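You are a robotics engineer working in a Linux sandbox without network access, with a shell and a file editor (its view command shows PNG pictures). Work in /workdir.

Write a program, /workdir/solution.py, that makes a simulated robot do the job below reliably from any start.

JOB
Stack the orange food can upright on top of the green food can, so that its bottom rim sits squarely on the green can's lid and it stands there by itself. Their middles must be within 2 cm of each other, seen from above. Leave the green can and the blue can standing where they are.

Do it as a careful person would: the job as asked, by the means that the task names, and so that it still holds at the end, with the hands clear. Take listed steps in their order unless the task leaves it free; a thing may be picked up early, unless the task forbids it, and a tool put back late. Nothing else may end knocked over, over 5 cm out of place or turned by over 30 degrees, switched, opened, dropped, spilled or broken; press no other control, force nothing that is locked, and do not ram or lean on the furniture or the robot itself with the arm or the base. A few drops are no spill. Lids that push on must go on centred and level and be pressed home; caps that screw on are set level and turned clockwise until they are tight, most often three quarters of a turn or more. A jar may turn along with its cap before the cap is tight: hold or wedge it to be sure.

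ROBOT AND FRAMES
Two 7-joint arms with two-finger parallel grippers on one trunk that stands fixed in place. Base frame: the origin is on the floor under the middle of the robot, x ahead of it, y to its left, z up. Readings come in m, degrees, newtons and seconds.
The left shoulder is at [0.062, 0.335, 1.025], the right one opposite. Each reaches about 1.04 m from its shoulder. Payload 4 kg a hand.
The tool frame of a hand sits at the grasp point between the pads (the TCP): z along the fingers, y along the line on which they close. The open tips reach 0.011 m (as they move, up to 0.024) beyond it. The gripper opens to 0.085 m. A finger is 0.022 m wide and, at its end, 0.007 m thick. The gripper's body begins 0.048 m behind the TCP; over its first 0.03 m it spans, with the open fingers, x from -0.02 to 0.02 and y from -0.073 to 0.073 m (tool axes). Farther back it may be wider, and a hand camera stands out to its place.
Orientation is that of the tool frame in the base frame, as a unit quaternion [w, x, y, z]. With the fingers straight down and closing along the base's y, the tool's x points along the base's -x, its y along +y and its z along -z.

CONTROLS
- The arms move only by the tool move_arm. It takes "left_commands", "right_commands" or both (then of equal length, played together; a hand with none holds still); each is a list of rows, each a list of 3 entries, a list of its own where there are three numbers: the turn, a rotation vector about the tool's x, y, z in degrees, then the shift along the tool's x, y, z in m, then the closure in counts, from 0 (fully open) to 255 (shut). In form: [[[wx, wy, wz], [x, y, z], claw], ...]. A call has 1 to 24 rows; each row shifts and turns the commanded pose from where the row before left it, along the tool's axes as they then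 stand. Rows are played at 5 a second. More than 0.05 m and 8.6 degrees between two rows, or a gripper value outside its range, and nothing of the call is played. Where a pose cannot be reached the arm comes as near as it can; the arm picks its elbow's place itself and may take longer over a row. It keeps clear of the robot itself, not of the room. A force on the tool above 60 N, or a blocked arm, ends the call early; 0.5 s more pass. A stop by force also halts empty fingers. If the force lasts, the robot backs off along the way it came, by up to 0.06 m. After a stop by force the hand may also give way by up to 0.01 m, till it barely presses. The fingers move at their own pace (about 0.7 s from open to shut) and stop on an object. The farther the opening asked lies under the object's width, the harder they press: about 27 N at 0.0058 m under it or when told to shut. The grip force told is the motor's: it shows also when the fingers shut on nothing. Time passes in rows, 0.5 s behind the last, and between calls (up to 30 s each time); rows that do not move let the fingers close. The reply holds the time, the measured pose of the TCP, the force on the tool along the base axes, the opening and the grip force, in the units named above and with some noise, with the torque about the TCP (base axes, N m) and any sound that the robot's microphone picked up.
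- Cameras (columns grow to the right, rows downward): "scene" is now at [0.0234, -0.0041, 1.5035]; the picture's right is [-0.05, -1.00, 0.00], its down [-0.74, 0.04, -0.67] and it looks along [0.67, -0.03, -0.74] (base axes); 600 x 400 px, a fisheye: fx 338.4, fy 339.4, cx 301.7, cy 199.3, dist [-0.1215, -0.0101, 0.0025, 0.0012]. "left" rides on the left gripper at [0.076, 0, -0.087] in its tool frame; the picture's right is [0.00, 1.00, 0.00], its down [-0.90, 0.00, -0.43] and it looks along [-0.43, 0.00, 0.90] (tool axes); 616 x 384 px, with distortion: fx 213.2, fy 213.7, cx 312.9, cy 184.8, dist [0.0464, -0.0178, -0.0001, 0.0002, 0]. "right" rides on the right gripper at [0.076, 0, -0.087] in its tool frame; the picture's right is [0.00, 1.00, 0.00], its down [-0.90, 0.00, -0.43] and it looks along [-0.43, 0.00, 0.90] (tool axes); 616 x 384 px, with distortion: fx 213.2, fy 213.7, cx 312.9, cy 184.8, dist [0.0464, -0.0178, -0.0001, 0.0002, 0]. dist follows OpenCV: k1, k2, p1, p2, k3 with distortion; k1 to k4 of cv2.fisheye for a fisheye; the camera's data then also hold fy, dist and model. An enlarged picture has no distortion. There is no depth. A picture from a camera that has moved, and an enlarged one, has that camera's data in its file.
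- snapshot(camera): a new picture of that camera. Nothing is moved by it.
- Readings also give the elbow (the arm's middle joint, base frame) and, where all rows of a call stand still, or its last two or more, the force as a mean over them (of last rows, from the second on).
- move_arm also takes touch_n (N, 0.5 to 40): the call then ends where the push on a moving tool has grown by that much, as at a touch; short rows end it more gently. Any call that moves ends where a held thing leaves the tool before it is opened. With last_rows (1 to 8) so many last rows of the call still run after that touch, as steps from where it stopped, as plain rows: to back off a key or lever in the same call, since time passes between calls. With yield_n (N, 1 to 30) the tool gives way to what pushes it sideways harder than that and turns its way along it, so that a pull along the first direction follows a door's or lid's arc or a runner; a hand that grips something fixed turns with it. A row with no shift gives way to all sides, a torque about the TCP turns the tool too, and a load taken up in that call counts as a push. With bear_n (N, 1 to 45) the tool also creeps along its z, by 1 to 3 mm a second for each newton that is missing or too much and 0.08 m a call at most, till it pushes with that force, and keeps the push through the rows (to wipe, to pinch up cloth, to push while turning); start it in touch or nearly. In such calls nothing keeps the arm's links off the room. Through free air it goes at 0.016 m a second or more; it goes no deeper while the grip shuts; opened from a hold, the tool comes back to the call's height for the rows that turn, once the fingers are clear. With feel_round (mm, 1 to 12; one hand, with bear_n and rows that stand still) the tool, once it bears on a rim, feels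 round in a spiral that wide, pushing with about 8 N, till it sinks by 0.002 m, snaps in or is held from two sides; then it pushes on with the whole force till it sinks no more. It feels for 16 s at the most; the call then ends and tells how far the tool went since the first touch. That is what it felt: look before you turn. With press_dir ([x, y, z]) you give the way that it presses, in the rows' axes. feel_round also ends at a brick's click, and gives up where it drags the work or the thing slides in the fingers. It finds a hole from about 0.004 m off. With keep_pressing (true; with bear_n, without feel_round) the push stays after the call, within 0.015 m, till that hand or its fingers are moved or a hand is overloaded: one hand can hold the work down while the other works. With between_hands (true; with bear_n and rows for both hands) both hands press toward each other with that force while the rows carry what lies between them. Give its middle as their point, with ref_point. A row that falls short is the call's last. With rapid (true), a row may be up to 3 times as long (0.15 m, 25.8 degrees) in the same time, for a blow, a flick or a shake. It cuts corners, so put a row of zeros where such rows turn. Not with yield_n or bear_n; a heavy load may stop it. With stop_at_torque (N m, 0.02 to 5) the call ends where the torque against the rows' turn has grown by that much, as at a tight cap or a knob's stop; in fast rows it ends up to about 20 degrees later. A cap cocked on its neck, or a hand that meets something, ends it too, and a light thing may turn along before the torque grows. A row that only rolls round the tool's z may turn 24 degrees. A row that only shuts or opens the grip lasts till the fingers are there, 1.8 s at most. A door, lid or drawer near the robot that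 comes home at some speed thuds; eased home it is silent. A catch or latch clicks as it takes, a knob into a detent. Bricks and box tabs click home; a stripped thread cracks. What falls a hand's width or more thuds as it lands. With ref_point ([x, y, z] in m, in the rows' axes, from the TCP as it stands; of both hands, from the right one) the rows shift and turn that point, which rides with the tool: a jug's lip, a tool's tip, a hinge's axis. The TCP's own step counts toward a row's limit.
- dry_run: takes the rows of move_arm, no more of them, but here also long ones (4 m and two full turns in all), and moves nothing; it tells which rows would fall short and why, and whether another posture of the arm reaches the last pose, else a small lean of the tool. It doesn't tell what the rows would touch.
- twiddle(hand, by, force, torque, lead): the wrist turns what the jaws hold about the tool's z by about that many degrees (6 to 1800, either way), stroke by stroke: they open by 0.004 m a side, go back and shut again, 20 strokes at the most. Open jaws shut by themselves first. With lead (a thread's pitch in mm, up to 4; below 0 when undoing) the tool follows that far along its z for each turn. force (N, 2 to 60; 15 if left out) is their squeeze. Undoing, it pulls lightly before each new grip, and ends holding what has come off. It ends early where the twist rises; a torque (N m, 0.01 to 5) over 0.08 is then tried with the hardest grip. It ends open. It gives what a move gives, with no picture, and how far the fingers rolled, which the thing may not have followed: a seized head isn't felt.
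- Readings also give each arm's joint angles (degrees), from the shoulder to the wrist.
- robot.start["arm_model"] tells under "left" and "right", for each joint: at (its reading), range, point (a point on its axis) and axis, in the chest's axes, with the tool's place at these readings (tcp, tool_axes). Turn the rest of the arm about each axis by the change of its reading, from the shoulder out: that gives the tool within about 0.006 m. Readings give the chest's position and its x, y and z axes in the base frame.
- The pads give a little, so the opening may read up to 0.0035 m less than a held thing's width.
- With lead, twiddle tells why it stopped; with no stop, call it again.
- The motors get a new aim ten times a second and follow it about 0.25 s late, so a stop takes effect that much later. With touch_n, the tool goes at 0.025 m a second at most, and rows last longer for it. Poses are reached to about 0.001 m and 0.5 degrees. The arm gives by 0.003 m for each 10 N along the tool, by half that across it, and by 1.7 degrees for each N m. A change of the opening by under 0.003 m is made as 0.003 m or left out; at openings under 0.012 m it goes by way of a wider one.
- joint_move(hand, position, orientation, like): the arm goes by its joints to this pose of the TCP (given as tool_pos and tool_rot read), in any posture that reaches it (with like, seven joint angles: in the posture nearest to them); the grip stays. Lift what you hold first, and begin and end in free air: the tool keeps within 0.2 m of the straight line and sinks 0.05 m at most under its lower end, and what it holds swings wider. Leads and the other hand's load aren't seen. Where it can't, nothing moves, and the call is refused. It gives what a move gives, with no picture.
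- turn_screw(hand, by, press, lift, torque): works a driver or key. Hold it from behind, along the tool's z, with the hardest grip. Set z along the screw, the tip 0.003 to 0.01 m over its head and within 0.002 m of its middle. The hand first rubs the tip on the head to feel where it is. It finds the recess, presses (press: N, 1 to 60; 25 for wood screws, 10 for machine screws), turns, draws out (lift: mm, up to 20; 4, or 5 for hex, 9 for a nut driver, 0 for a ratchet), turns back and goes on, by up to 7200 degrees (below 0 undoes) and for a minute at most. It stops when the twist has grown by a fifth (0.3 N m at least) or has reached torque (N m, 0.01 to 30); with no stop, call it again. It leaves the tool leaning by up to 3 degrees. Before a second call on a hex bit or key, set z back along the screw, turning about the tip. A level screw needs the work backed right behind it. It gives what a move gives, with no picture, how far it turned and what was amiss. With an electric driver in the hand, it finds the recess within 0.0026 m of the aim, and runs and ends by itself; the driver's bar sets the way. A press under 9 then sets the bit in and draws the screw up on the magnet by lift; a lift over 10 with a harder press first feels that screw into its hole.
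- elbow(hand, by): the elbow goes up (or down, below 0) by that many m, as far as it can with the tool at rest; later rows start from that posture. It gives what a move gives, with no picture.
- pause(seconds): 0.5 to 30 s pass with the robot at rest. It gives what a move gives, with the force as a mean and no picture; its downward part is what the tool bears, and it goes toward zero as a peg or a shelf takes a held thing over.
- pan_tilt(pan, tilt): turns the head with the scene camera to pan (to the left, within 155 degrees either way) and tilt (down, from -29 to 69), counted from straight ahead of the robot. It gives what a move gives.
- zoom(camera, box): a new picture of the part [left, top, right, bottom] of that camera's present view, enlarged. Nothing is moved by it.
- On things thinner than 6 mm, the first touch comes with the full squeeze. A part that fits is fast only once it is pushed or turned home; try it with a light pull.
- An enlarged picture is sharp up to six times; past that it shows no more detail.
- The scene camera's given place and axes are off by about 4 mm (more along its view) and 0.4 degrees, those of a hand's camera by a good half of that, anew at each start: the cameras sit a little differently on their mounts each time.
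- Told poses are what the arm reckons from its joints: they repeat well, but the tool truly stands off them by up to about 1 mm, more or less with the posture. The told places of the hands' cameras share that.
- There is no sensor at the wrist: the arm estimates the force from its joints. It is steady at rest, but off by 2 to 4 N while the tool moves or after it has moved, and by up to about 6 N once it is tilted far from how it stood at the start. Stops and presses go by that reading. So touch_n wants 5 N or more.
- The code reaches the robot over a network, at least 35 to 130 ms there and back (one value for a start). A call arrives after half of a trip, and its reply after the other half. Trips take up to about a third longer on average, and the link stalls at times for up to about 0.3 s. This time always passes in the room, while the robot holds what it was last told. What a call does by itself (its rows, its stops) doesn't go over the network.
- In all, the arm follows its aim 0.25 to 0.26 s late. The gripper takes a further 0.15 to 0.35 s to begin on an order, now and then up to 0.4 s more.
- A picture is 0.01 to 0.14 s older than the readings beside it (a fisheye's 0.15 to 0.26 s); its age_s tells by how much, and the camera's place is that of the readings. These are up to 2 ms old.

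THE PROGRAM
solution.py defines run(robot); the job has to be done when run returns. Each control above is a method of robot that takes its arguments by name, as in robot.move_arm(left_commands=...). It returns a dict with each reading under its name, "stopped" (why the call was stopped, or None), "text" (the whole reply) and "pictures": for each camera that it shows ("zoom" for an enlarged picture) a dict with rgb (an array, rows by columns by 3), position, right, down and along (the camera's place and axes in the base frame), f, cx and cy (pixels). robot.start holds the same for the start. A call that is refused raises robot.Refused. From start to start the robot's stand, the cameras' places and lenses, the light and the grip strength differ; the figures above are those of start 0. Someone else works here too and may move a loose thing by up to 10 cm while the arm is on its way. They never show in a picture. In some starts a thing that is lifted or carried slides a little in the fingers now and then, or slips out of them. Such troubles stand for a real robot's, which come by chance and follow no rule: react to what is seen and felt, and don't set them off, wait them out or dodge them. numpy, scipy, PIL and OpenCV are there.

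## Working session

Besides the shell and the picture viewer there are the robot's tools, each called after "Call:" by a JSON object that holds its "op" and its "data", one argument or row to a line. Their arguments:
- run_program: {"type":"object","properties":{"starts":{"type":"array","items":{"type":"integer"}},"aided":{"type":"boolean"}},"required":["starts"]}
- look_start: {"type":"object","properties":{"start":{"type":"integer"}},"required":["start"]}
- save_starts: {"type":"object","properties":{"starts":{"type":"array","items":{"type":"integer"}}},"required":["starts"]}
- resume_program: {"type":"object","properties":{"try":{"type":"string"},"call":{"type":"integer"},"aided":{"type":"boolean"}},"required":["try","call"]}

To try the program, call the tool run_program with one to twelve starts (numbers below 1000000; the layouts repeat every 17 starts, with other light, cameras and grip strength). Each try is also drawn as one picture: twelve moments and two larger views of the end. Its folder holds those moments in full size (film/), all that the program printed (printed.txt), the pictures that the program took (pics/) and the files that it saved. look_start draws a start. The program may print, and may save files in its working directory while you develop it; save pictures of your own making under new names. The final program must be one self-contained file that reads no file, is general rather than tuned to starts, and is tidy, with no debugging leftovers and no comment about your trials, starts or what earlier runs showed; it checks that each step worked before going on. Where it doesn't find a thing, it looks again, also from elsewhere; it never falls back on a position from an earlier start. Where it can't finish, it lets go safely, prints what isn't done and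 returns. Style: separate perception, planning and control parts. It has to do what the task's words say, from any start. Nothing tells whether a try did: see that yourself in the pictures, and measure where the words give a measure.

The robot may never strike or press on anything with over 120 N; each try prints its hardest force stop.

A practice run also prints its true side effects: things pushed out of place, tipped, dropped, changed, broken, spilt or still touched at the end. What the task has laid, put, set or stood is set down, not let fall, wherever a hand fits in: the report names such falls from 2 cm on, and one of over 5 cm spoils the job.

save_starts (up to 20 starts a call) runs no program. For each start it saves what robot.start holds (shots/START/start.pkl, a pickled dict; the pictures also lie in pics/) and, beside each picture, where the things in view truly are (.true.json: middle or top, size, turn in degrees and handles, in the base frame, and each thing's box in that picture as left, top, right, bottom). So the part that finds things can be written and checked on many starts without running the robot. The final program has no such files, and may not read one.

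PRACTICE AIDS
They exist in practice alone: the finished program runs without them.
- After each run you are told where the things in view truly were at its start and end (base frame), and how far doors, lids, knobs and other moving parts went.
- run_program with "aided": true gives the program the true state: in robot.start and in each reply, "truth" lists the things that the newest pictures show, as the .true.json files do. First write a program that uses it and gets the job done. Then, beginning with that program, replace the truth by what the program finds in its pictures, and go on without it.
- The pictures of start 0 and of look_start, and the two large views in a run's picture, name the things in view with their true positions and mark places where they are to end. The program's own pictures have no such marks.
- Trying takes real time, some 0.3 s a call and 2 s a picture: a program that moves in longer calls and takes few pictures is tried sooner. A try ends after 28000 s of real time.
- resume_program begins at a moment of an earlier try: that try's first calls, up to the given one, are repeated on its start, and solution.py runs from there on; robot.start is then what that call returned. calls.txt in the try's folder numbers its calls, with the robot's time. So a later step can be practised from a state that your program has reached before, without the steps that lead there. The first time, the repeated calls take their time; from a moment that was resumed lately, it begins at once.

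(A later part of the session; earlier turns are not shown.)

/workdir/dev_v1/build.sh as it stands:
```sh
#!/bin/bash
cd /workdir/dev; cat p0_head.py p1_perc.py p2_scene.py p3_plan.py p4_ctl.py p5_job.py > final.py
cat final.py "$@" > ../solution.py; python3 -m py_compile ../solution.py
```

```bash
cd /workdir/dev; cat p2_scene.py p3_plan.py
```

```text
WORK_LOW, WORK_HIGH = np.array([0.5, -0.45, 0.8]), np.array([1.1, 0.45, 1.15])   # what is searched
FOUND = 0.3       # the least rating of a can that is really there


@dataclass
class Layout:
    """The cans by their colours, and the height of the top that they stand on."""
    cans: dict
    counter: float

    def others(self, colour):
        return [can for name, can in self.cans.items() if name != colour]

    def support_under(self, point):
        """The spot below a point on which the orange can would come to rest."""
        tops = [can.top[2] for can in self.others("orange")
                if level_distance(can.centre, point) < can.radius]
        return np.array([*point[:2], max([self.counter, *tops])])


def level_grid(height, low=WORK_LOW, high=WORK_HIGH, step=0.005):
    return grid((low[0], low[1], height), (high[0], high[1], height), step)


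def vacant(centres, can, others):
    """The centres at which that can would not be inside another."""
    for other in others:
        centres = centres[other.distance(centres) > can.radius - 0.008]
    return centres


def locate(views, colour, shapes, centres, others, tilting=False):
    """Search, then fit: the can and its rating."""
    can, _ = search(views, colour, shapes, centres, others)
    (can,), views = fit(views, [can], 0.006, fixed=others, tilting=[0] if tilting else [])
    return can, rating_of(views, colour, can, others)


def at_rest(can):
    """A lying can with its axis level."""
    return replace(can, axis=unit(can.axis * [1, 1, 0])) if can.lying else can


def find_green(views):
    """The green can, at any height, and the views brought into agreement on it."""
    centres = grid(WORK_LOW, WORK_HIGH, 0.008)
    votes = np.zeros(len(centres))
    for view in views:
        green = likeness(view.blurred(0.008 * view.scale(centres.mean(0))), "green") > 0.5
        shown = view.shows(centres, None)
        columns, rows = view.project(centres[shown]).astype(int).T
        votes[shown] += green[rows, columns]
    if not (votes >= 2).any():
        return None, views
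    can, _ = search(views, "green", [USUAL_CAN], centres[votes >= 2], blur=0.004)
    (can,), views = fit(views, [can], 0.012)
    return (can if rating_of(views, "green", can) > FOUND else None), views


def find_orange(views, shape, counter, others):
    """The orange can, standing on the counter or on another can, or else lying."""
    centres = [vacant(level_grid(counter + shape.height / 2), shape, others)]
    centres += [level_grid(other.top[2] + shape.height / 2, other.top - 0.035, other.top + 0.035)
                for other in others]
    can, rating = locate(views, "orange", [shape], np.concatenate(centres), others)
    if rating < 1.4 * FOUND:
        shapes = [replace(shape, axis=heading(yaw)) for yaw in range(0, 180, 10)]
        centres = vacant(level_grid(counter + shape.radius, step=0.007), shape, others)
        lying, lying_rating = locate(views, "orange", shapes, centres, others, tilting=True)
        if lying_rating > rating:
            can, rating = at_rest(lying), lying_rating
    return can if rating > FOUND else None


def survey(views):
    """Find the cans afresh. Gives the layout, without the cans that were
    not found (None without the green one), and the views brought into agreement."""
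    green, views = find_green(views)
    if green is None:
        return None, views
    cans = {"green": green}
    centres = vacant(level_grid(green.centre[2]), green, [green])
    blue, rating = locate(views, "blue", [green], centres, [green])
    if rating > FOUND:
        cans["blue"] = blue
    orange = find_orange(views, green, green.bottom[2], list(cans.values()))
    if orange is not None:
        cans["orange"] = orange
    fitted, views = fit(views, list(cans.values()), 0.004)
    return Layout(dict(zip(cans, fitted)), fitted[0].bottom[2]), views


def resting_guesses(can, within):
    """Shapes and centres for a can that may have been pushed along its support."""
    return [can], level_grid(can.centre[2], can.centre - within, can.centre + within, 0.004)


def held_guesses(can, tool):
    """Shapes and centres for a can that may have slid or swung between the pads."""
    closing = tool.axes[:, 1]
    shapes = [replace(can, axis=turn(closing * np.radians(angle)) @ can.axis)
              for angle in range(-16, 17, 8)]
    slides = grid((-0.068, -0.016), (0.024, 0.016), 0.004)
    return shapes, can.centre + slides @ [can.axis, np.cross(closing, can.axis)]


def find_again(views, layout, colours, within, holder=None, sizing=False):
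    """Those of the named cans that are within that distance of their places in the layout.
    `holder` is the pose of the hand that holds the orange one."""
    cans, tilting = {}, []
    for colour in colours:
        can, held = layout.cans[colour], holder is not None and colour == "orange"
        guesses = held_guesses(can, holder) if held else resting_guesses(can, within)
        free = held or can.lying
        others = [cans.get(name, other) for name, other in layout.cans.items() if name != colour]
        can, rating = locate(views, colour, *guesses, others, tilting=free)
        if rating > FOUND:
            tilting += [len(cans)] * free
            cans[colour] = can
    fixed = [can for name, can in layout.cans.items() if name not in colours]
    fitted = fit(views, list(cans.values()), 0.004, fixed, tilting, sizing)[0] if cans else []
    return {colour: can if holder else at_rest(can) for colour, can in zip(cans, fitted)}


def label_bands(views, can, others):
    """The fine changes of the label's colour strength from the can's bottom to its lid."""
    heights = np.linspace(-1, 1, 90) * (can.height / 2 - 2 * BEAD)
    angles, heights = np.meshgrid(np.linspace(-0.7, 0.7, 15), heights, indexing="ij")
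    lines = []
    for view in views:
        aspect = Aspect(can, can.centre[None], view.pose.position)
        points = aspect.points(angles.ravel() * aspect.grazing, heights.ravel())
        points = points.reshape(*angles.shape, 3)
        colours = sample(view.blurred(0.0007 * view.scale(can.centre)), view.project(points))
        strength = np.hypot(colours[..., 1], colours[..., 2])
        lines += list(strength[view.shows(points, others).all(1)])
    if not lines:
        return np.zeros(angles.shape[1])
    bands = np.median(lines, 0)
    return gaussian_filter1d(bands, 1.5) - gaussian_filter1d(bands, 6)


def lid_first(views, can, others, upright_bands):
    """The can with its axis toward the lid, told by the bands it showed when it stood."""
    bands = label_bands(views, can, others)
    as_it_is, flipped = (np.correlate(np.pad(unit(order), 8), unit(upright_bands)).max()
                         for order in (bands, bands[::-1]))
    doubt = 0.0 if can.lying else 0.2        # a standing can seldom lands on its lid
    return replace(can, axis=-can.axis) if flipped > as_it_is + doubt else can


class Eyes:
    """Takes enlarged pictures of a place with the head's and the hands' cameras."""

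    def __init__(self, robot, arms):
        self.robot, self.arms = robot, arms
        self.lenses = dict(robot.start["pictures"])
        self.mounts = {camera: np.zeros(6) for camera in MOUNT_ERROR}
        self.on_hand = {}
        for side, arm in arms.items():
            camera = camera_pose(self.lenses[side])
            self.on_hand[side] = Pose(arm.pose.to_local(camera.position),
                                      arm.pose.axes.T @ camera.axes)

    def turn_head(self, pan, tilt):
        self.robot.pan_tilt(pan=pan, tilt=tilt)
        self.lenses["scene"] = self.robot.snapshot(camera="scene")["pictures"]["scene"]

    def keep_mounts(self, views):
        self.mounts.update({view.camera: view.mount for view in views})

    def box_around(self, camera, points):
        """The part of the camera's plain picture that holds these points."""
        lens = self.lenses[camera]
        if camera in self.on_hand:
            tool, own = self.arms[camera].pose, self.on_hand[camera]
            local = Pose(tool.to_world(own.position), tool.axes @ own.axes).to_local(points)
        else:
            local = camera_pose(lens).to_local(points)
        flat = local[:, :2] / np.maximum(local[:, 2:], 0.02)
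        if lens.get("model") == "fisheye":
            angle = np.arctan(np.linalg.norm(flat, axis=1, keepdims=True))
            flat = unit(flat) * angle * (1 + lens["dist"][0] * angle ** 2)
        pixels = lens["f"] * flat + [lens["cx"], lens["cy"]]
        size = np.array(lens["rgb"].shape[1::-1])
        low = np.clip(pixels.min(0), 0, size - 100)
        return [int(v) for v in (*low, *np.clip(pixels.max(0), low + 100, size))]

    def look(self, points, cameras=("scene", "left", "right")):
        blockers = [piece for arm in self.arms.values() for piece in arm.shape()]
        views = []
        for camera in cameras:
            reply = self.robot.zoom(camera=camera, box=self.box_around(camera, points))
            views.append(View(camera, reply["pictures"]["zoom"], self.mounts[camera], blockers))
        return views

    def look_at(self, cans, margin, cameras=("scene", "left", "right")):
        grown = [replace(can, radius=can.radius + margin, height=can.height + 0.06) for can in cans]
        return self.look(np.concatenate([can.surface() for can in grown]), cameras)


# ================================================================== planning

OPEN_WIDTH = 0.085
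CARRY_GAP = 0.028                   # under the carried can, over the tops of the others
SKIM = 0.008                        # under a can that is only moved aside
STAND_OFFS = (0.15, 0.10, 0.06)     # where the hand stops to look on its way to the can
# How far the hand leans to the lid's side (degrees), where it then holds the can (from
# its middle to the lid, in heights) so that the palm stays clear, and what that costs.
HOLDS = ((15, 0.11, 0), (0, 0.05, 20), (30, 0.24, 40), (-12, -0.05, 60), (-30, -0.24, 90))
END_HOLDS = tuple((end * lean, end * along, cost) for end in (1, -1) for lean, along, cost in
                  ((20, 0.37, 50), (40, 0.37, 70), (60, 0.37, 90), (45, 0.45, 140), (65, 0.5, 180)))


def tool_pose(position, yaw, pitch):
    """The fingers point along a heading and down by a pitch, with the camera on top."""
    fingers = heading(yaw) * np.cos(np.radians(pitch)) - UP * np.sin(np.radians(pitch))
    closing = np.cross(heading(yaw), UP)
    return Pose(np.array(position), np.stack([np.cross(closing, fingers), closing, fingers], 1))


def route(start, goal, step=0.03, long_roll=False):
    """Poses on a straight way that starts and ends softly, the goal among them.
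    The fingers swing the shortest way; the hand rolls about them either way round."""
    swung = swing(start.axes[:, 2], goal.axes[:, 2])
    rest = (turn(swung) @ start.axes).T @ goal.axes
    roll = np.arctan2(rest[1, 0], rest[0, 0])
    if long_roll:
        roll -= np.copysign(2 * np.pi, roll)
    shift = goal.position - start.position
    degrees = np.degrees(np.hypot(np.linalg.norm(swung), roll))
    parts = np.linspace(0, 1, int(1.5 * max(np.linalg.norm(shift) / step, degrees / 8)) + 3)[1:]
    parts = (parts ** 2 * (3 - 2 * parts))[:, None]
    axes = turn(parts * swung) @ start.axes @ turn(parts * roll * UP)
    return [Pose(*pair) for pair in zip(start.position + parts * shift, axes)]


def carry_route(tool, goal):
    """Up first if the goal is higher, across, and only then down."""
    rise = UP * (goal.position - tool.position)[2]
    corner = tool.shifted(rise) if rise[2] > 0 else goal.shifted(-rise)
    if abs(rise[2]) < 0.005:
        return route(tool, goal)
    return route(tool, corner) + route(corner, goal)


def descent(tool, gap):
    """Straight down to a support that is expected `gap` below, slowly near it, and a bit past."""
    slow_from = max(gap - 0.008, 0)
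    depths = np.r_[np.arange(0.006, slow_from, 0.006),
                   np.arange(slow_from, gap + 0.008, 0.002) + 0.002]
    return [tool.shifted(-UP * depth) for depth in depths]


def stand_offs(can):
    return STAND_OFFS[1:] if can.lying else STAND_OFFS


def backed_off(tool, by):
    """The hand drawn back along its fingers, though never downward."""
    away = -tool.axes[:, 2]
    return tool.shifted(by * unit(np.array([away[0], away[1], max(away[2], 0)])))


def stood_up(tool, can, bottom, yaw=0.0):
    """The pose of the hand in which its can is upright, turned by yaw, with its bottom there."""
    rotation = turn(UP * np.radians(yaw)) @ turn(swing(can.axis, UP))
    return tool.turned(rotation, can.bottom).shifted(bottom - can.bottom)


def parting(can, others):
    """A small step that frees a can from a close neighbour before it is lifted past it."""
    others = [other for other in others if other.top[2] > can.centre[2]]
    if can.gap_to(others) > 0.01:
        return np.zeros(3)
    steps = [0.012 * heading(yaw) for yaw in range(0, 360, 20)]
    return max(steps, key=lambda step: can.shifted(step).gap_to(others)) + UP * SKIM


@dataclass
class Pick:
    """The way of a hand to the orange can, and on with it."""
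    side: str
    transit: list       # from where the hand is to the first stand-off
    grasp: Pose
    onward: list        # till the can is upright at carrying height, or has been moved aside
    hover: Pose         # over the green can; None if the can is only moved aside
    cost: float

    def whole_way(self):
        way = self.transit + route(self.transit[-1], self.grasp) + self.onward
        return way + route(way[-1], self.hover) if self.hover else way


class Planner:
    """Chooses poses of one hand that are in reach and clear of the cans."""

    def __init__(self, side, shoulder, arm_length, hand_length):
        self.side, self.shoulder = side, shoulder
        self.arm_length, self.hand_length = arm_length, hand_length
        origin = Pose(np.zeros(3), np.eye(3))
        self.hand = np.concatenate([piece.surface() for piece in hand_shape(origin, OPEN_WIDTH)])

    def strain(self, poses):
        """0 where the arm is at ease, rising to 1 where it is folded up or stretched out."""
        fingers = np.array([pose.axes[:, 2] for pose in poses])
        arms = [pose.position for pose in poses] - self.hand_length * fingers - self.shoulder
        stretch = np.linalg.norm(arms, axis=1) / self.arm_length
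        bend = np.degrees(np.arccos(np.clip((unit(arms) * fingers).sum(1), -1, 1)))
        return max(0, np.max([(0.42 - stretch) / 0.07, (stretch - 0.88) / 0.1, (bend - 85) / 35]))

    def price(self, poses, obstacles, counter):
        """The cost of strain and narrowness along these poses; infinite if they are not possible."""
        strain = self.strain(poses)
        if strain > 1:
            return np.inf
        hand = np.concatenate([pose.to_world(self.hand) for pose in poses])
        room = min(can.distance(hand).min() for can in obstacles)
        headroom = hand[:, 2].min() - counter
        if room < 0.004 or headroom < 0.004:
            return np.inf
        return 40 * strain + 3000 * (max(0.025 - room, 0) + max(0.015 - headroom, 0))

    def price_loaded(self, poses, grasp, layout):
        """The same with the orange can in the hand, which may not close in on its neighbours."""
        can, others = layout.cans["orange"], layout.others("orange")
        cost = self.price(poses, others, layout.counter) + len(poses)
        if cost < np.inf:
            load = grasp.to_local(can.surface())
            carried = np.concatenate([pose.to_world(load) for pose in poses])
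            room = min(other.distance(carried).min() for other in others)
            if room < min(can.gap_to(others), 0.008) - 0.001:
                return np.inf
        return cost

    def yaw_toward(self, point):
        return np.degrees(np.arctan2(*(point - self.shoulder)[1::-1]))

    def grasps(self, can, yaw, firm):
        """Poses with the pads across the can, and their costs; `yaw` is the liked heading.
        Unless they must be firm, grasps at an end or with the fingertips are among them."""
        liked = unit(-UP + can.axis * can.axis[2]) if can.lying else heading(yaw)
        widest = (20 if firm else 30) if can.lying else 80
        for angle in range(-widest, widest + 1, 10 if can.lying else 5):
            inward = turn(can.axis * np.radians(angle)) @ liked
            closing = np.cross(inward, can.axis if can.tilt < 135 else -can.axis)
            short = 0.01 * (angle / 30) ** 2 if can.lying else 0.0      # spares the lower finger
            for lean, along, cost in HOLDS if firm else HOLDS + END_HOLDS:
                fingers = inward * np.cos(np.radians(lean)) - can.axis * np.sin(np.radians(lean))
                position = can.centre + can.axis * along * can.height - short * inward
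                for flip in (1, -1) if can.lying else (1,):
                    axes = np.stack([np.cross(flip * closing, fingers), flip * closing, fingers], 1)
                    yield Pose(position, axes), cost + abs(angle) + (flip < 0) * 80

    def approaches(self, tool, layout, firm):
        """The grasps that the hand can get to, each with the ways there and their costs."""
        can, others = layout.cans["orange"], layout.others("orange")
        for grasp, cost in self.grasps(can, self.yaw_toward(layout.cans["green"].centre), firm):
            stops = [backed_off(grasp, by) for by in (*stand_offs(can), 0.03, 0)]
            cost += self.price(stops, others, layout.counter)
            if cost < np.inf:
                ways = [route(tool, stops[0], long_roll=long_roll) for long_roll in (False, True)]
                priced = [(cost + self.price(way, [can, *others], layout.counter) + len(way), way)
                          for way in ways]
                yield grasp, [entry for entry in priced if entry[0] < np.inf]

    def lifts(self, grasp, layout):
        """Ways from a grasp till the can is upright at carrying height."""
        can, green = layout.cans["orange"], layout.cans["green"]
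        step = parting(can, layout.others("orange"))
        start, can = grasp.shifted(step), can.shifted(step)
        freeing = route(grasp, start) if step.any() else []
        bottom = np.array([*can.centre[:2], green.top[2] + CARRY_GAP])
        if can.tilt < 45:
            yield freeing + route(start, start.shifted(UP * (bottom - can.bottom)[2]))
            return
        fingers = stood_up(start, can, bottom).axes[:, 2]
        yaw = self.yaw_toward(bottom) - np.degrees(np.arctan2(fingers[1], fingers[0]))
        for rise in (0.045, 0.13):
            raised = start.shifted(UP * rise)
            for extra in (0, 25, -25):
                upright = stood_up(start, can, bottom, yaw + extra)
                for long_roll in (False, True):
                    yield freeing + route(start, raised) + route(raised, upright, long_roll=long_roll)

    def picks(self, tool, layout):
        """The possible ways to take the orange can up for stacking."""
        for grasp, transits in self.approaches(tool, layout, firm=True):
            lifts = [(self.price_loaded(way, grasp, layout), way)
                     for way in (self.lifts(grasp, layout) if transits else ())]
            for cost, way in sorted(lifts, key=lambda entry: entry[0])[:3]:
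                can = layout.cans["orange"].carried(grasp, way[-1])
                hover = self.hover(way[-1], can, layout) if cost < np.inf else None
                for transit_cost, transit in transits if hover else ():
                    yield Pick(self.side, transit, grasp, way, hover, cost + transit_cost)

    def moves_aside(self, tool, layout, home):
        """The possible ways to bring a can that is hard to take nearer to a free place,
        `home`, and, if it lies, with its lid more toward the arm."""
        can, others = layout.cans["orange"], layout.others("orange")

        def awkwardness(placed):
            return (1000 * level_distance(placed.centre, home)
                    + 3000 * max(0.06 - placed.gap_to(others), 0)
                    + can.lying * angle_between(placed.axis, self.shoulder - placed.centre))

        shifts = [np.zeros(3)] + [length * heading(yaw) for length in (0.04, 0.08, 0.12)
                                  for yaw in range(0, 360, 30)]
        turns = [turn(UP * np.radians(yaw)) for yaw in ((0, -50, 50) if can.lying else (0,))]
        moves = [(awkwardness(replace(can, centre=can.centre + shift, axis=rotation @ can.axis)),
                  shift, rotation) for shift in shifts for rotation in turns]
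        moves = sorted((move for move in moves if move[0] < moves[0][0] - 30), key=lambda move: move[0])
        for grasp, transits in self.approaches(tool, layout, firm=False):
            for left, shift, rotation in moves if transits else ():
                way = carry_route(grasp, grasp.turned(rotation, can.centre).shifted(shift + UP * SKIM))
                cost = self.price_loaded(way, grasp, layout) + left
                if cost < np.inf:
                    for transit_cost, transit in transits:
                        yield Pick(self.side, transit, grasp, way, None, cost + transit_cost)
                    break

    def hover(self, tool, can, layout):
        """The pose that holds the can upright over the green one, or None."""
        green, others = layout.cans["green"], layout.others("orange")
        if can.tilt < 2:
            can = replace(can, axis=UP)
        best, best_cost = None, np.inf
        for yaw in sorted(range(-60, 61, 10), key=abs):
            if abs(yaw) < best_cost:
                seated = stood_up(tool, can, green.top, yaw)
                above = seated.shifted(UP * CARRY_GAP)
                cost = abs(yaw) + self.price([above, seated, backed_off(seated, STAND_OFFS[1])],
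                                             others, layout.counter)
                if cost < best_cost:
                    best, best_cost = above, cost
        return best

    def way_back(self, tool, can, pick, layout):
        """With the can to over the place where it was taken: upright if the hand has the
        room to set it down so, else turned back the way it came."""
        top = pick.onward[-1]
        lifted = can.carried(tool, top)
        spot = layout.support_under(lifted.centre)
        seated = stood_up(top, lifted, spot)
        if self.price([seated], layout.others("orange"), layout.counter) < np.inf:
            height = can.bottom[2]
            if level_distance(tool.position, top.position) > 0.02:
                height = max(height, layout.cans["green"].top[2] + CARRY_GAP)
            return carry_route(tool, seated.shifted(UP * (height - spot[2])))
        low = next(i for i, pose in enumerate(pick.onward)
                   if pose.position[2] > min(pick.grasp.position[2] + 0.04, top.position[2] - 0.001))
        return carry_route(tool, top) + pick.onward[low:-1][::-1]
```

```bash
cd /workdir/dev; cat p4_ctl.py p5_job.py
```

```text
# =================================================================== control

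OPEN, SHUT = 0, 255
MAX_ROWS = 24
TOUCH_FORCE = 6.0


class Arm:
    """One arm: its readings, and its moves as lists of poses of the tool."""

    def __init__(self, robot, side):
        self.robot, self.side = robot, side
        self.reading = robot.start
        self.closure = OPEN

    @property
    def pose(self):
        w, x, y, z = self.reading[f"{self.side}_tool_rot"]
        return Pose(np.array(self.reading[f"{self.side}_tool_pos"]),
                    Rotation.from_quat([x, y, z, w]).as_matrix())

    @property
    def opening(self):
        return self.reading[f"{self.side}_gripper_width"]

    def is_at(self, goal):
        turned = Rotation.from_matrix(self.pose.axes.T @ goal.axes).magnitude()
        return np.linalg.norm(self.pose.position - goal.position) < 0.008 and turned < np.radians(3)

    def is_near_posture(self, posture):
        off = (np.subtract(self.reading[f"{self.side}_joint angles"], posture) + 180) % 360 - 180
        return np.abs(off).max() < 60

    def shape(self):
        wrist, elbow = self.pose.to_world([0, 0, -0.31]), np.array(self.reading[f"{self.side}_elbow"])
        return hand_shape(self.pose, self.opening) + [Cylinder.between(wrist, elbow, 0.05)]

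    def dimensions(self):
        """The shoulder's place, the length from there to the wrist, and on to the TCP."""
        start = self.robot.start
        model = start["arm_model"][self.side]
        shoulder, elbow, wrist = np.array(model["point"])[[1, 3, 5]]
        return (start["chest position"] + shoulder @ np.array(start["chest axes"]),
                np.linalg.norm(elbow - shoulder) + np.linalg.norm(wrist - elbow),
                np.linalg.norm(model["tcp"] - wrist))

    def rows(self, poses):
        return [[Rotation.from_matrix(a.axes.T @ b.axes).as_rotvec(degrees=True).tolist(),
                 a.to_local(b.position).tolist(), self.closure]
                for a, b in zip([self.pose, *poses], poses)]

    def play(self, rows, **options):
        """Play the rows; gives the reason if they were stopped early, else None."""
        for first in range(0, len(rows), MAX_ROWS):
            commands = {f"{self.side}_commands": rows[first:first + MAX_ROWS]}
            self.reading = self.robot.move_arm(**commands, **options)
            if self.reading["stopped"]:
                return self.reading["stopped"]
        return None

    def can_follow(self, poses):
        picked = np.unique(np.linspace(0, len(poses) - 1, MAX_ROWS).round().astype(int))
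        rows = self.rows([poses[i] for i in picked])
        try:
            reply = self.robot.dry_run(**{f"{self.side}_commands": rows})
        except self.robot.Refused:
            return False
        return "every row is in reach" in reply["text"]

    def follow(self, poses):
        """Whether the hand got to the last pose without a stop."""
        return not self.play(self.rows(poses)) and self.is_at(poses[-1])

    def feel_along(self, poses):
        """Whether the move ended early, as it does at a touch."""
        return self.play(self.rows(poses), touch_n=TOUCH_FORCE) is not None

    def jump(self, pose, posture):
        """By the joints, through free air, into the posture nearest to the given one."""
        x, y, z, w = Rotation.from_matrix(pose.axes).as_quat().tolist()
        self.reading = self.robot.joint_move(hand=self.side, position=pose.position.tolist(),
                                             orientation=[w, x, y, z], like=posture)

    def set_fingers(self, closure):
        self.closure = closure
        self.play([[[0, 0, 0], [0, 0, 0], closure]])

    def holds(self, can):
        squeezing = self.closure == SHUT and self.reading[f"{self.side}_finger_force"] > 8
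        return squeezing and abs(self.opening - 2 * can.radius) < 0.007


# ======================================================================= job

ATTEMPTS = 20
CENTRED = 0.008         # the finished stack's cans may be this far apart, seen from above
POSTURES = {"left": [-25, 20, 16, 105, 95, -80, -52], "right": [10, 0, 20, 128, 60, -30, -45]}
# Where to look from: the head's pan and tilt, and the hands. The first is the resting place.
STATIONS = (
    ((0, 35), {"left": tool_pose((0.58, 0.33, 1.15), -55, 15),
               "right": tool_pose((0.56, -0.27, 1.15), 20, 20)}),
    ((-12, 38), {"left": tool_pose((0.56, 0.24, 1.22), -40, 25),
                 "right": tool_pose((0.58, -0.42, 1.20), 35, 25)}),
    ((12, 38), {"left": tool_pose((0.58, 0.40, 1.20), -35, 25),
                "right": tool_pose((0.58, -0.20, 1.22), 20, 30)}),
)


class Setback(Exception):
    """A step did not work; the hand draws back and the job goes on from a fresh look."""


class Stuck(Exception):
    """The job cannot be finished."""


class Stacker:
    def __init__(self, robot):
        self.arms = {side: Arm(robot, side) for side in ("left", "right")}
        self.planners = {side: Planner(side, *arm.dimensions()) for side, arm in self.arms.items()}
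        self.eyes = Eyes(robot, self.arms)
        self.arm, self.planner = self.arms["right"], self.planners["right"]     # the working ones
        self.layout = None
        self.bands = None       # of the orange label, as first seen
        self.home = None        # where the orange can was first seen
        self.pick = None        # the way that the can in the hand came
        self.seen_from = None   # the hand's pose when the can in it was last seen

    # ---- looking

    def bring(self, arm, goal):
        """Move an empty hand that is in free air to a pose, in the arm's usual posture."""
        posture = POSTURES[arm.side]
        if not arm.is_at(goal):
            way = route(arm.pose, goal)
            if arm.is_near_posture(posture) and arm.can_follow(way):
                if not arm.follow(way):
                    raise Stuck(f"the {arm.side} arm was stopped on its way")
            elif arm.pose.position[0] > goal.position[0] or arm.pose.position[2] < goal.position[2]:
                arm.follow(route(arm.pose, Pose(goal.position, arm.pose.axes)))   # room to swing
        if not (arm.is_at(goal) and arm.is_near_posture(posture)):
            arm.jump(goal, posture)

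    def take_station(self, station):
        head, poses = station
        for side, arm in self.arms.items():
            self.bring(arm, poses[side])
        self.eyes.turn_head(*head)

    def survey_from(self, station):
        """Whether the green and the orange can were found from there."""
        self.take_station(station)
        corners = grid((0, 0, 0.4), (1, 1, 0.6), 1) * (WORK_HIGH - WORK_LOW) + WORK_LOW
        layout, views = survey(self.eyes.look(corners))
        if layout is None or "orange" not in layout.cans:
            return False
        self.eyes.keep_mounts(views)
        views = self.eyes.look_at(layout.cans.values(), 0.04)
        cans = find_again(views, layout, list(layout.cans), 0.02, sizing=True)
        if not {"green", "orange"} <= cans.keys():
            return False
        layout = Layout({**layout.cans, **cans}, cans["green"].bottom[2])
        can, others = cans["orange"], layout.others("orange")
        if self.home is None:
            self.home, self.bands = can.centre, label_bands(views, can, others)
        layout.cans["orange"] = lid_first(views, can, others, self.bands)
        self.layout = layout
        return True

    def look_over(self):
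        """Find the cans, from other places if need be, and end at the resting place."""
        if not any(self.survey_from(station) for station in (*STATIONS, STATIONS[0])):
            raise Stuck("the orange can and the standing green can are not both to be seen")
        for side, arm in self.arms.items():
            self.bring(arm, STATIONS[0][1][side])

    def check_unmoved(self, colours, cameras):
        """Look at resting cans again; small corrections are taken into the layout."""
        cans = self.layout.cans
        views = self.eyes.look_at([cans[colour] for colour in colours], 0.04, cameras)
        found = find_again(views, self.layout, colours, 0.02)
        for colour in colours:
            if colour not in found or level_distance(found[colour].centre, cans[colour].centre) > 0.008:
                raise Setback(f"the {colour} can is no longer where it was")
        cans.update(found)

    def load(self):
        """The can in the hand, as last seen there."""
        return self.layout.cans["orange"].carried(self.seen_from, self.arm.pose)

    def look_at_load(self):
        """Measure the can in the hand and the green can; gives both."""
        cans, tool = self.layout.cans, self.arm.pose
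        cans["orange"], self.seen_from = self.load(), tool
        for margin, within in ((0.05, 0.02), (0.15, 0.12)):
            self.check_grip()
            views = self.eyes.look_at([cans["orange"], cans["green"]], margin)
            found = find_again(views, self.layout, ["orange", "green"], within, holder=tool)
            if len(found) == 2:
                cans.update(found)
                return found["orange"], found["green"]
        raise Setback("the carried can and the green can are not both to be seen")

    def stack_offset(self):
        """How far the cans' middles are apart from above; infinite if they are not stacked."""
        can, green = self.layout.cans["orange"], self.layout.cans["green"]
        resting = can.tilt < 5 and abs((can.bottom - green.top)[2]) < 0.008
        return level_distance(can.centre, green.centre) if resting else np.inf

    # ---- steps

    def check_grip(self):
        if not self.arm.holds(self.layout.cans["orange"]):
            raise Setback("the can slipped out of the fingers")

    def carry_along(self, poses):
        arrived = self.arm.follow(poses)
        self.check_grip()
        if not arrived:
            raise Setback("the arm was stopped with the can")

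    def choose_pick(self):
        """The best way to take the can up or, failing that, to move it aside."""
        for plan in (Planner.picks, partial(Planner.moves_aside, home=self.home)):
            picks = [pick for side, arm in self.arms.items()
                     for pick in plan(self.planners[side], arm.pose, self.layout)]
            for pick in sorted(picks, key=lambda pick: pick.cost)[:60]:
                if self.arms[pick.side].can_follow(pick.whole_way()):
                    return pick
        raise Stuck("neither hand has a clear way to the orange can")

    def take(self, pick):
        """Close in on the can, looking at each stop, and shut the fingers on it."""
        self.arm, self.planner = self.arms[pick.side], self.planners[pick.side]
        cans = self.layout.cans
        planned = cans["orange"]

        def grasp():
            now = cans["orange"]
            pose = pick.grasp.turned(turn(swing(planned.axis, now.axis)), planned.centre)
            return pose.shifted((now.centre - planned.centre) * [1, 1, 0])

        for stop, by in enumerate(stand_offs(planned)):
            way = route(self.arm.pose, backed_off(grasp(), by)) if stop else pick.transit
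            if not self.arm.follow(way):
                raise Setback("the arm was stopped on its way to the can")
            if by > STAND_OFFS[-1]:
                self.check_unmoved(["green", "orange"], ("scene", "left", "right"))
            else:
                self.check_unmoved(["orange"], ("left", "right"))
        if not self.arm.follow(route(self.arm.pose, grasp(), step=0.02)):
            raise Setback("the hand did not get around the can")
        self.arm.set_fingers(SHUT)
        if not self.arm.holds(planned):
            raise Setback("the fingers did not shut on the can")
        self.seen_from = tool = self.arm.pose
        onward = [pose.shifted(tool.position - pick.grasp.position) for pose in pick.onward]
        self.pick = replace(pick, grasp=tool, onward=route(tool, onward[0]) + onward[1:])

    def check_hold(self):
        can, _ = self.look_at_load()
        along = (self.arm.pose.position - can.centre) @ can.axis
        if abs(along) > can.height / 2 - 0.014 or can.tilt > 15:
            raise Setback("the can has slid too far in the fingers")

    def bring_over_green(self):
        can = self.layout.cans["orange"]
        for _ in range(5):
            goal = self.planner.hover(self.arm.pose, can, self.layout)
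            if goal is None:
                raise Setback("the green can is out of reach with this grip")
            self.carry_along(carry_route(self.arm.pose, goal))
            can, green = self.look_at_load()
            if level_distance(can.bottom, green.top) < 0.003 and can.tilt < 3:
                return
        raise Setback("the can could not be lined up over the green one")

    def seat(self):
        """Lower the can till it is both felt and seen to rest on the green one."""
        cans = self.layout.cans
        for _ in range(4):
            gap = (cans["orange"].bottom - cans["green"].top)[2]
            touched = self.arm.feel_along(descent(self.arm.pose, gap))
            can, green = self.look_at_load()
            if level_distance(can.bottom, green.top) > CENTRED or can.tilt > 6:
                self.bring_over_green()
            elif touched and (can.bottom - green.top)[2] < 0.005:
                self.pick = None
                return
        raise Setback("the can did not come to rest on the green one")

    def put_down(self):
        """Set the can in the hand down: where it was taken, unless it is being moved aside."""
        if self.pick.hover:
            self.arm.follow(self.planner.way_back(self.arm.pose, self.load(), self.pick, self.layout))
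        for _ in range(3):
            can = self.load()
            gap = can.surface()[:, 2].min() - self.layout.support_under(can.centre)[2]
            if gap < 0.003 or not self.arm.holds(can):
                return
            self.arm.feel_along(descent(self.arm.pose, gap))

    def let_go(self):
        """Leave nothing in the hand, open it and draw it back from the cans."""
        arm = self.arm
        if self.pick is not None and arm.holds(self.load()):
            self.put_down()
        self.pick = None
        if arm.closure != OPEN:
            arm.set_fingers(OPEN)
        rest = STATIONS[0][1][arm.side]
        if not arm.is_at(rest):
            back = backed_off(arm.pose, STAND_OFFS[1])
            rise = UP * np.clip(rest.position[2] - back.position[2], 0, 0.08)
            arm.follow(route(arm.pose, back, step=0.02) + route(back, back.shifted(rise)))

    def attempt(self):
        pick = self.choose_pick()
        self.take(pick)
        self.carry_along(self.pick.onward)
        if pick.hover:
            self.check_hold()
            self.bring_over_green()
            self.seat()

    def work(self):
        self.look_over()
        for _ in range(ATTEMPTS):
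            try:
                self.attempt()
            except Setback as setback:
                print(f"Starting over: {setback}.")
            self.let_go()
            self.look_over()
            if self.stack_offset() < CENTRED:
                return
        raise Stuck(f"the stack did not stand after {ATTEMPTS} attempts")


def run(robot):
    stacker = Stacker(robot)
    try:
        stacker.work()
        offset = 1000 * stacker.stack_offset()
        print(f"Done: the orange can stands on the green one, {offset:.0f} mm off its middle.")
    except (Stuck, robot.Refused) as reason:
        if stacker.arm.closure == SHUT:
            stacker.let_go()
        print(f"Not done: the orange can is not known to stand on the green one; {reason}.")
```

```bash
cd /workdir/dev; ./build.sh dbg.py hA.py; cat dbg.py hA.py ids.py hB.py
```

```text
# ---------------- development wrapper
import pickle as _pk, traceback as _tb
_run = run
def run(robot):
    global locate
    LOG = open('log.txt', 'w'); looks = []; T = {}
    np.set_printoptions(precision=1, suppress=True, linewidth=200)
    def log(*a): print(*a, file=LOG, flush=True)
    N = {'peac': 'orange', 'saue': 'green', 'swee': 'blue'}
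    class Proxy:
        truth = T
        start = robot.start; Refused = robot.Refused
        def __getattr__(s, name):
            def call(**k):
                r = getattr(robot, name)(**k)
                for t in r.get('truth', []):
                    if t['name'][:4] in N: T[N[t['name'][:4]]] = t
                if name in ('move_arm', 'joint_move'):
                    h = 'left' if 'left_commands' in k or k.get('hand') == 'left' else 'right'
                    log(' ', name + h[0].upper(), r['time'], (r['stopped'] or '')[11:62], r[h + '_tool_pos'], r[h + '_wrist_force'], r[h + '_gripper_width'], r[h + '_finger_force'], np.array(r[h + '_joint angles']).round(), *([T['orange']['centre'], T['orange'].get('tilt')] if T else []))
                if name == 'dry_run' and 'every row is in reach' not in r['text']: log('  dry', r['text'][:200].replace('\n', ' '))
                return r
            return call
    R = []; _loc = locate
    def locate(*a, **k):
        r = _loc(*a, **k); R.append((a[1][0], round(r[1], 2))); return r
    _look = Eyes.look
    def look(s, *a, **k):
        v = _look(s, *a, **k); looks.append(([(x.camera, x.picture, x.mount, [(b.centre, b.axis, b.radius, b.height) for b in x.blockers]) for x in v], dict(T))); return v
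    Eyes.look = look
    _init = View.__init__
    def init(s, camera, picture, *a): _init(s, camera, picture, *a); s.picture = picture
    View.__init__ = init
    def wrap(name):
        f = getattr(Stacker, name)
        def g(s, *a, **k):
            R.clear()
            try:
                r = f(s, *a, **k)
                if name == 'choose_pick':
                    z = r.grasp.axes[:, 2]; c = s.layout.cans['orange']
                    log('PICK', r.side, 'aside' if r.hover is None else 'pick', round(r.cost), 'yaw', round(np.degrees(np.arctan2(z[1], z[0]))), 'pitch', round(angle_between(z, UP) - 90), 'local', r.grasp.to_local(c.centre) * 1e3, 'axis', c.axis * 10)
                return r
            except Exception as e:
                log(name, 'RAISED', repr(e)); raise
            finally:
                if s.layout and name != 'choose_pick':
                    log(name, len(looks) - 1, R, *[f"{c[0]}:{(x.centre - T[c]['centre']) * 1e3 if c in T else x.centre * 1e3} t{x.tilt:.0f}" for c, x in s.layout.cans.items()])
        setattr(Stacker, name, g)
    for n in ('survey_from', 'check_unmoved', 'look_at_load', 'put_down', 'choose_pick'): wrap(n)
    try:
        if 'prelude' in globals(): prelude(Proxy(), log)
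        else: _run(Proxy())
    finally: _pk.dump(looks, open('looks.pkl', 'wb'))


# ---------------- practice harness: open the fingers once during the carry
def prelude(robot, log):
    rng = np.random.default_rng(int(abs(robot.start['right_tool_pos'][1]) * 1e6) + 1)
    state = {'n': 0}
    orig = Stacker.bring_over_green
    def bog(s):
        if state['n'] < 1:
            state['n'] += 1
            goal = s.planner.hover(s.arm.pose, s.layout.cans['orange'], s.layout)
            rows = s.arm.rows(carry_route(s.arm.pose, goal))
            k = int(rng.integers(0, 4))
            for r in rows[k:]: r[2] = 10
            log('HARNESS open at row', k, 'of', len(rows)); print('harness drop', k, len(rows))
            s.arm.play(rows[:k + 8])
            robot.pause(seconds=0.5)
            raise Setback('harness drop')
        return orig(s)
    Stacker.bring_over_green = bog
    global ATTEMPTS
    ATTEMPTS = 10
    _run(robot)


IDS = {(0.3432, -0.154, 1.2324): 0, (0.3335, -0.1745, 1.232): 1, (0.3531, -0.1312, 1.2319): 2, (0.3255, -0.1881, 1.2661): 3, (0.3381, -0.1649, 1.2314): 4, (0.3367, -0.1676, 1.2328): 5, (0.331, -0.179, 1.232): 6, (0.3366, -0.1681, 1.232): 7, (0.344, -0.1515, 1.2321): 8, (0.3228, -0.1933, 1.2321): 9, (0.3443, -0.1513, 1.232): 10, (0.3553, -0.1243, 1.2321): 11, (0.3456, -0.1488, 1.2322): 12, (0.3153, -0.5697, 1.232): 13, (0.3523, -0.132, 1.2328): 14, (0.3153, -0.5693, 1.2317): 15, (0.3363, -0.1698, 1.2322): 16}
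def start_id(robot):
    p = np.array(robot.start['right_tool_pos'])
    return min(IDS.items(), key=lambda e: np.linalg.norm(p - e[0]))[1]


def prelude(robot, log):
    global ATTEMPTS
    ATTEMPTS = 8
    kind = ['station1', 'green', 'off', 'flip', 'station2', 'green', 'off', 'left'][start_id(robot) % 8]
    print('harness', kind)
    n = {'n': 0}
    if kind.startswith('station'):
        orig = Stacker.survey_from
        def sf(s, station):
            ok = orig(s, station); log('STATION', station[0], ok)
            return ok and station is STATIONS[int(kind[-1])]
        Stacker.survey_from = sf
    if kind == 'green':
        orig = Stacker.check_hold
        def ch(s):
            orig(s)
            if not n['n']:
                n['n'] = 1; s.layout.cans['green'] = s.layout.cans['green'].shifted(0.09 * heading(130 if start_id(robot) < 4 else 200))
        Stacker.check_hold = ch
    if kind == 'off':
        orig = Stacker.seat
        def seat(s):
            if n['n']: return orig(s)
            n['n'] = 1
            s.arm.follow(route(s.arm.pose, s.arm.pose.shifted(0.025 * heading(250 if start_id(robot) < 4 else 20))))
            s.arm.feel_along(descent(s.arm.pose, 0.028)); s.pick = None
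        Stacker.seat = seat
    if kind == 'flip':
        orig = Stacker.choose_pick
        def cp(s):
            c = s.layout.cans['orange']
            if s.stack_offset() == np.inf and c.centre[2] < 1.0 and robot.truth['orange'].get('tilt', 0) < 10 and n['n'] < 4:
                n['n'] += 1; s.layout.cans['orange'] = replace(c, axis=-c.axis)
            return orig(s)
        Stacker.choose_pick = cp
    if kind == 'left':
        orig = Planner.picks
        Planner.picks = lambda s, *a: orig(s, *a) if s.side == 'left' else []
    _run(robot)
```

Call:
{"op": "run_program", "data": {
  "starts": [5001],
  "aided": true
}}

```text
start 5001: the program ran to its end; ended at 256 s after 198 calls; force stops 0; side effects: none; picture: runs/016_start5001/film.png
truly, at the start (base frame, m): peaches can middle [0.75, -0.14, 0.984], turned 0.0 degrees; sauerkraut can middle [0.78, 0.04, 0.984], turned 0.0 degrees
truly, at the end (base frame, m): peaches can middle [0.778, 0.04, 1.092], turned 0.0 degrees; sauerkraut can middle [0.78, 0.04, 0.984], turned 0.0 degrees; grey bowl middle [0.935, 0.397, 0.962], turned 0.0 degrees; foil ball middle [0.969, 0.252, 0.941], turned 3.0 degrees
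truly, parts that move: drawer unit top drawer slides from 0 (shut) to 400 (open) mm: 0 at the start, 0 to 0 on the way, 0 at the end; drawer unit third drawer slides from 0 (shut) to 400 (open) mm: 0 at the start, 0 to 0 on the way, 0 at the end
Starting over: the can has slid too far in the fingers.
Starting over: the can slipped out of the fingers.
harness drop 2 12
Starting over: harness drop.
Starting over: the can has slid too far in the fingers.
Starting over: the can slipped out of the fingers.
Done: the orange can stands on the green one, 2 mm off its middle.
```

View /workdir/runs/016_start5001/film.png

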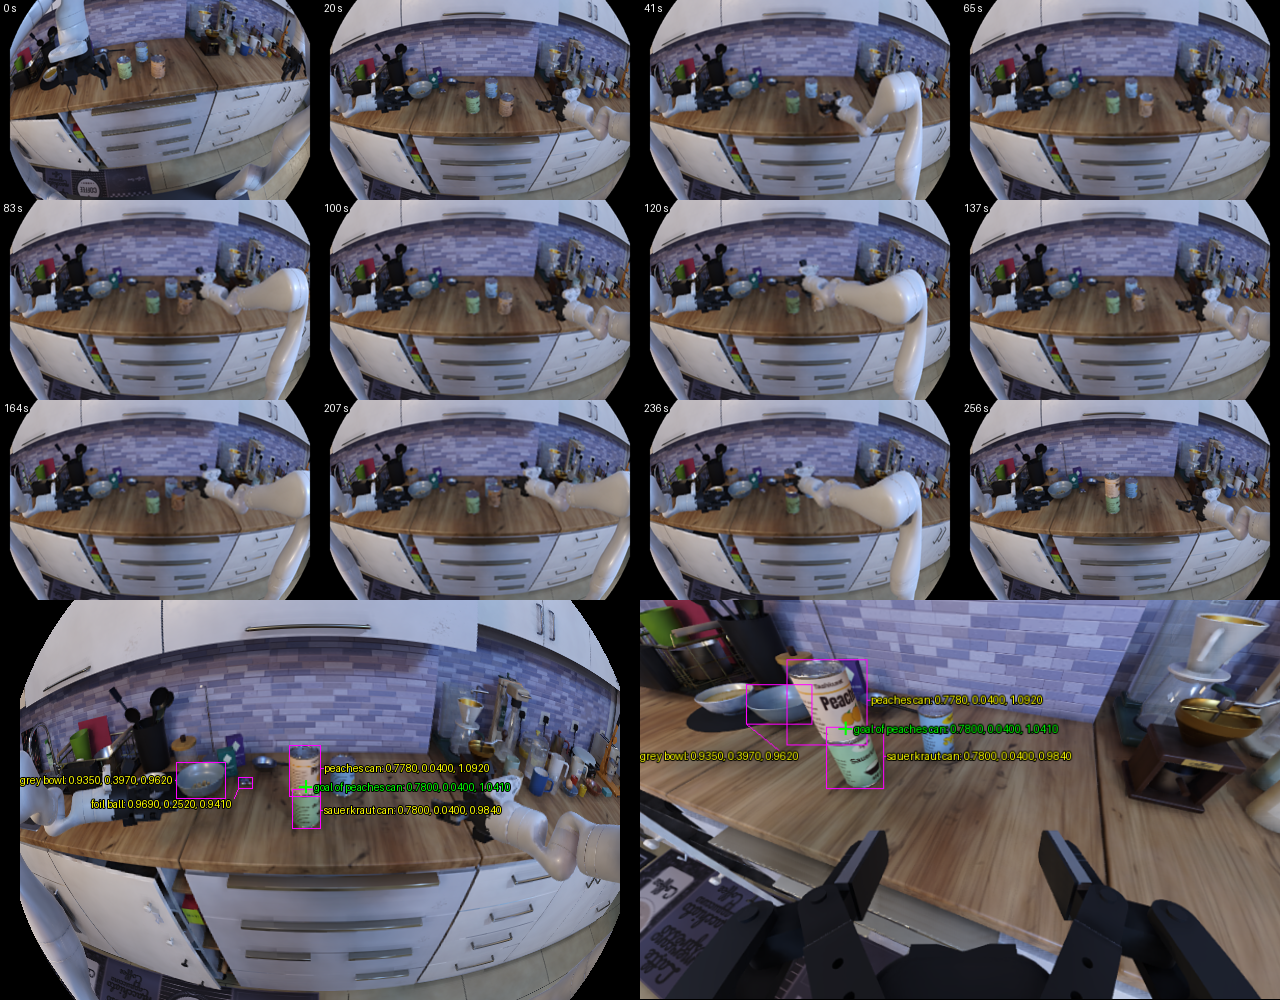

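```bash
cd /workdir/runs/016_start5001; ls; grep -E "PICK|RAISED|HARNESS|survey_from" $(find . -name log.txt) | cut -c1-220
```

```text
calls.txt
film
film.png
log.txt
looks.pkl
pics
printed.txt
solution.py
survey_from 1 [('b', 0.5), ('o', 0.47), ('g', 0.64), ('b', 0.64), ('o', 0.59)] g:[-0.7  1.7 -0.6] t0 b:[928.9 -67.1 983.6] t0 o:[-0.4  1.9 -0.5] t0
PICK right pick 17 yaw 27 pitch 15 local [-11.5  -0.    3.1] axis [ 0. -0. 10.]
survey_from 7 [('b', 0.5), ('o', 0.5), ('g', 0.64), ('b', 0.64), ('o', 0.6)] g:[-0.6  1.7 -0.5] t0 b:[-1.   2.9 -0.3] t0 o:[ 0.2  1.8 -0.4] t0
PICK right pick 17 yaw 27 pitch 15 local [-11.4   0.    3.1] axis [ 0. -0. 10.]
survey_from 12 [('b', 0.5), ('o', 0.48), ('g', 0.64), ('b', 0.65), ('o', 0.57)] g:[-0.6  1.8 -0.5] t0 b:[-1.   3.  -0.4] t0 o:[ 0.2  2.2 -0.5] t0
PICK right pick 17 yaw 27 pitch 15 local [-11.5   0.    3.1] axis [ 0. -0. 10.]
HARNESS open at row 2 of 12
survey_from 18 [('b', 0.42), ('o', 0.47), ('g', 0.65), ('b', 0.64), ('o', 0.6)] g:[-0.4  1.9 -0.6] t0 b:[-0.7  3.1 -0.5] t0 o:[-0.4  2.9 -0.7] t0
PICK right pick 19 yaw 27 pitch 15 local [-11.4  -0.    3.1] axis [ 0. -0. 10.]
survey_from 24 [('b', 0.41), ('o', 0.42), ('o', 0.2), ('g', 0.65), ('b', 0.65), ('o', 0.58)] g:[-0.6  2.  -0.5] t0 b:[-0.7  3.2 -0.5] t0 o:[-0.5  2.1 -0.6] t0
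PICK right pick 19 yaw 27 pitch 15 local [-11.4   0.    3.1] axis [ 0. -0. 10.]
survey_from 29 [('b', 0.29), ('o', 0.52), ('g', 0.65), ('o', 0.61)] g:[-0.2  1.8 -1. ] t0 o:[-0.3  2.5 -1. ] t0
PICK right pick 21 yaw 27 pitch 15 local [-11.4   0.    3.1] axis [ 0. -0. 10.]
survey_from 37 [('b', 0.46), ('o', 0.54), ('g', 0.62), ('b', 0.63), ('o', 0.57)] g:[-0.8  2.  -0.2] t0 b:[-0.8  3.1 -0.4] t0 o:[-0.4  2.2 -0.5] t0
```

```bash
cd /workdir/runs; ls -d *5001*; for d in $(ls -d *5001* | head -n -1); do echo $d; cat $d/printed.txt; tail -n 14 $d/log.txt | cut -c1-200; tail -n 14 $d/calls.txt | cut -c1-160; done; cat /workdir/dev/lk.py
```

```text
015_start5001
016_start5001
015_start5001
harness drop 2 11
Starting over: harness drop.
Not done: the orange can is not known to stand on the green one; neither hand has a clear way to the orange can.
check_unmoved 3 [('g', 0.62), ('o', 0.57)] g:[-0.2  1.9 -1.2] t0 b:[-1.   3.  -0.4] t0 o:[ 0.2  2.  -1.1] t0
  move_armR 37.1  [0.6984, -0.1656, 1.0109] [-0.7, 2.7, -1.2] 0.0851 0.0 [ 19.  35.  20. 120.  33. -57. -24.] [0.75, -0.14, 0.984] 0
check_unmoved 4 [('o', 0.57)] g:[-0.2  1.9 -1.2] t0 b:[-1.   3.  -0.4] t0 o:[ 0.4  2.  -1.6] t0
  move_armR 39.4  [0.7506, -0.1376, 0.9955] [0.6, 2.5, -2.8] 0.0851 0.0 [ 20.  41.  18. 110.  30. -52. -26.] [0.75, -0.14, 0.984] 0
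  move_armR 41.2  [0.7511, -0.138, 0.9961] [0.6, 2.2, -2.3] 0.0729 28.2 [ 19.  41.  18. 110.  31. -53. -26.] [0.75, -0.139, 0.984] 0
  move_armR 43.6  [0.7509, -0.138, 1.1319] [-1.1, 1.9, -7.2] 0.0729 27.4 [ 17.  26.  14. 103.  48. -33. -42.] [0.75, -0.139, 1.12] 0
look_at_load 5 [('o', 0.51), ('g', 0.58)] g:[-0.9  2.1 -0.6] t0 b:[-1.   3.  -0.4] t0 o:[0.9 2.7 0.1] t1
HARNESS open at row 2 of 11
  move_armR 47.8  [0.7779, 0.0364, 1.1319] [-1.4, 1.7, -4.7] 0.0825 0.1 [ 38.  35.  19.  87.  25. -18. -33.] [0.822, -0.019, 0.967] 90
  move_armR 50.1  [0.7776, 0.0364, 1.1321] [-1.1, 2.0, -4.5] 0.0851 0.1 [ 38.  35.  19.  87.  25. -18. -33.] [0.822, -0.019, 0.967] 90
  move_armR 52.9  [0.6926, -0.0075, 1.1582] [0.2, 2.1, -3.1] 0.0851 0.0 [ 45.  22.  25. 104.  23. -22. -29.] [0.822, -0.019, 0.967] 90
  move_armR 56.8  [0.5604, -0.2706, 1.1502] [-1.6, 1.4, -1.2] 0.0851 0.0 [ 22.  -4.  30. 131.  64. -30. -48.] [0.822, -0.019, 0.967] 90
survey_from 7 [('b', 0.5), ('o', 0.08), ('o', 0.37), ('g', 0.63), ('b', 0.63), ('o', 0.51)] g:[-0.1  1.9 -0.7] t0 b:[-1.   2.7 -0.5] t0 o:[-1.1  1.7 -1.6] t90
choose_pick RAISED Stuck('neither hand has a clear way to the orange can')
29 47.8 s move_arm
30 48.9 s pause
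31 50.1 s move_arm
32 52.9 s move_arm
33 53.0 s dry_run
34 56.8 s move_arm
35 57.9 s pan_tilt
36 58.0 s snapshot
37 58.0 s zoom
38 58.1 s zoom
39 58.2 s zoom
40 75.8 s zoom
41 75.9 s zoom
42 76.0 s zoom
import sys,pickle,numpy as np,cv2
sys.path.insert(0,'/workdir/dev')
from final import *
import final
def load(run):
    out=[]
    for vs,T in pickle.load(open(f'/workdir/runs/{run}/looks.pkl','rb')):
        views=[]
        for cam,pic,mount,bl in vs:
            v=View(cam,pic,mount,[Cylinder(*b) for b in bl]); v.rgb=pic['rgb']; views.append(v)
        out.append((views,T))
    return out
def draw(v,cans=(),H=380):
    im=v.rgb.copy()
    for i,c in enumerate(cans):
        a=Aspect(c,c.centre[None],v.pose.position); p,f,e=(x[0] for x in a.outline(14))
        sh=v.shows(p,[o for j,o in enumerate(cans) if j!=i])
        for q,s in zip(v.project(p[e]),sh[e]):
            if np.abs(q).max()<5000: cv2.circle(im,tuple(int(round(x)) for x in q),1,(0,255,0) if s else (255,0,0),-1)
    return cv2.resize(im,(int(im.shape[1]*H/im.shape[0]),H),interpolation=cv2.INTER_AREA)
def sheet(rows,path):
    rows=[np.hstack(r) for r in rows]; W=max(r.shape[1] for r in rows)
    cv2.imwrite(path,np.vstack([np.pad(r,((0,0),(0,W-r.shape[1]),(0,0))) for r in rows])[...,::-1])
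if __name__=='__main__':
    L=load(sys.argv[1])
    sheet([[draw(v,H=330) for v in L[int(i)][0]] for i in sys.argv[2:]],'/workdir/look.png')
    print(L[int(sys.argv[2])][1].get('orange'))
```

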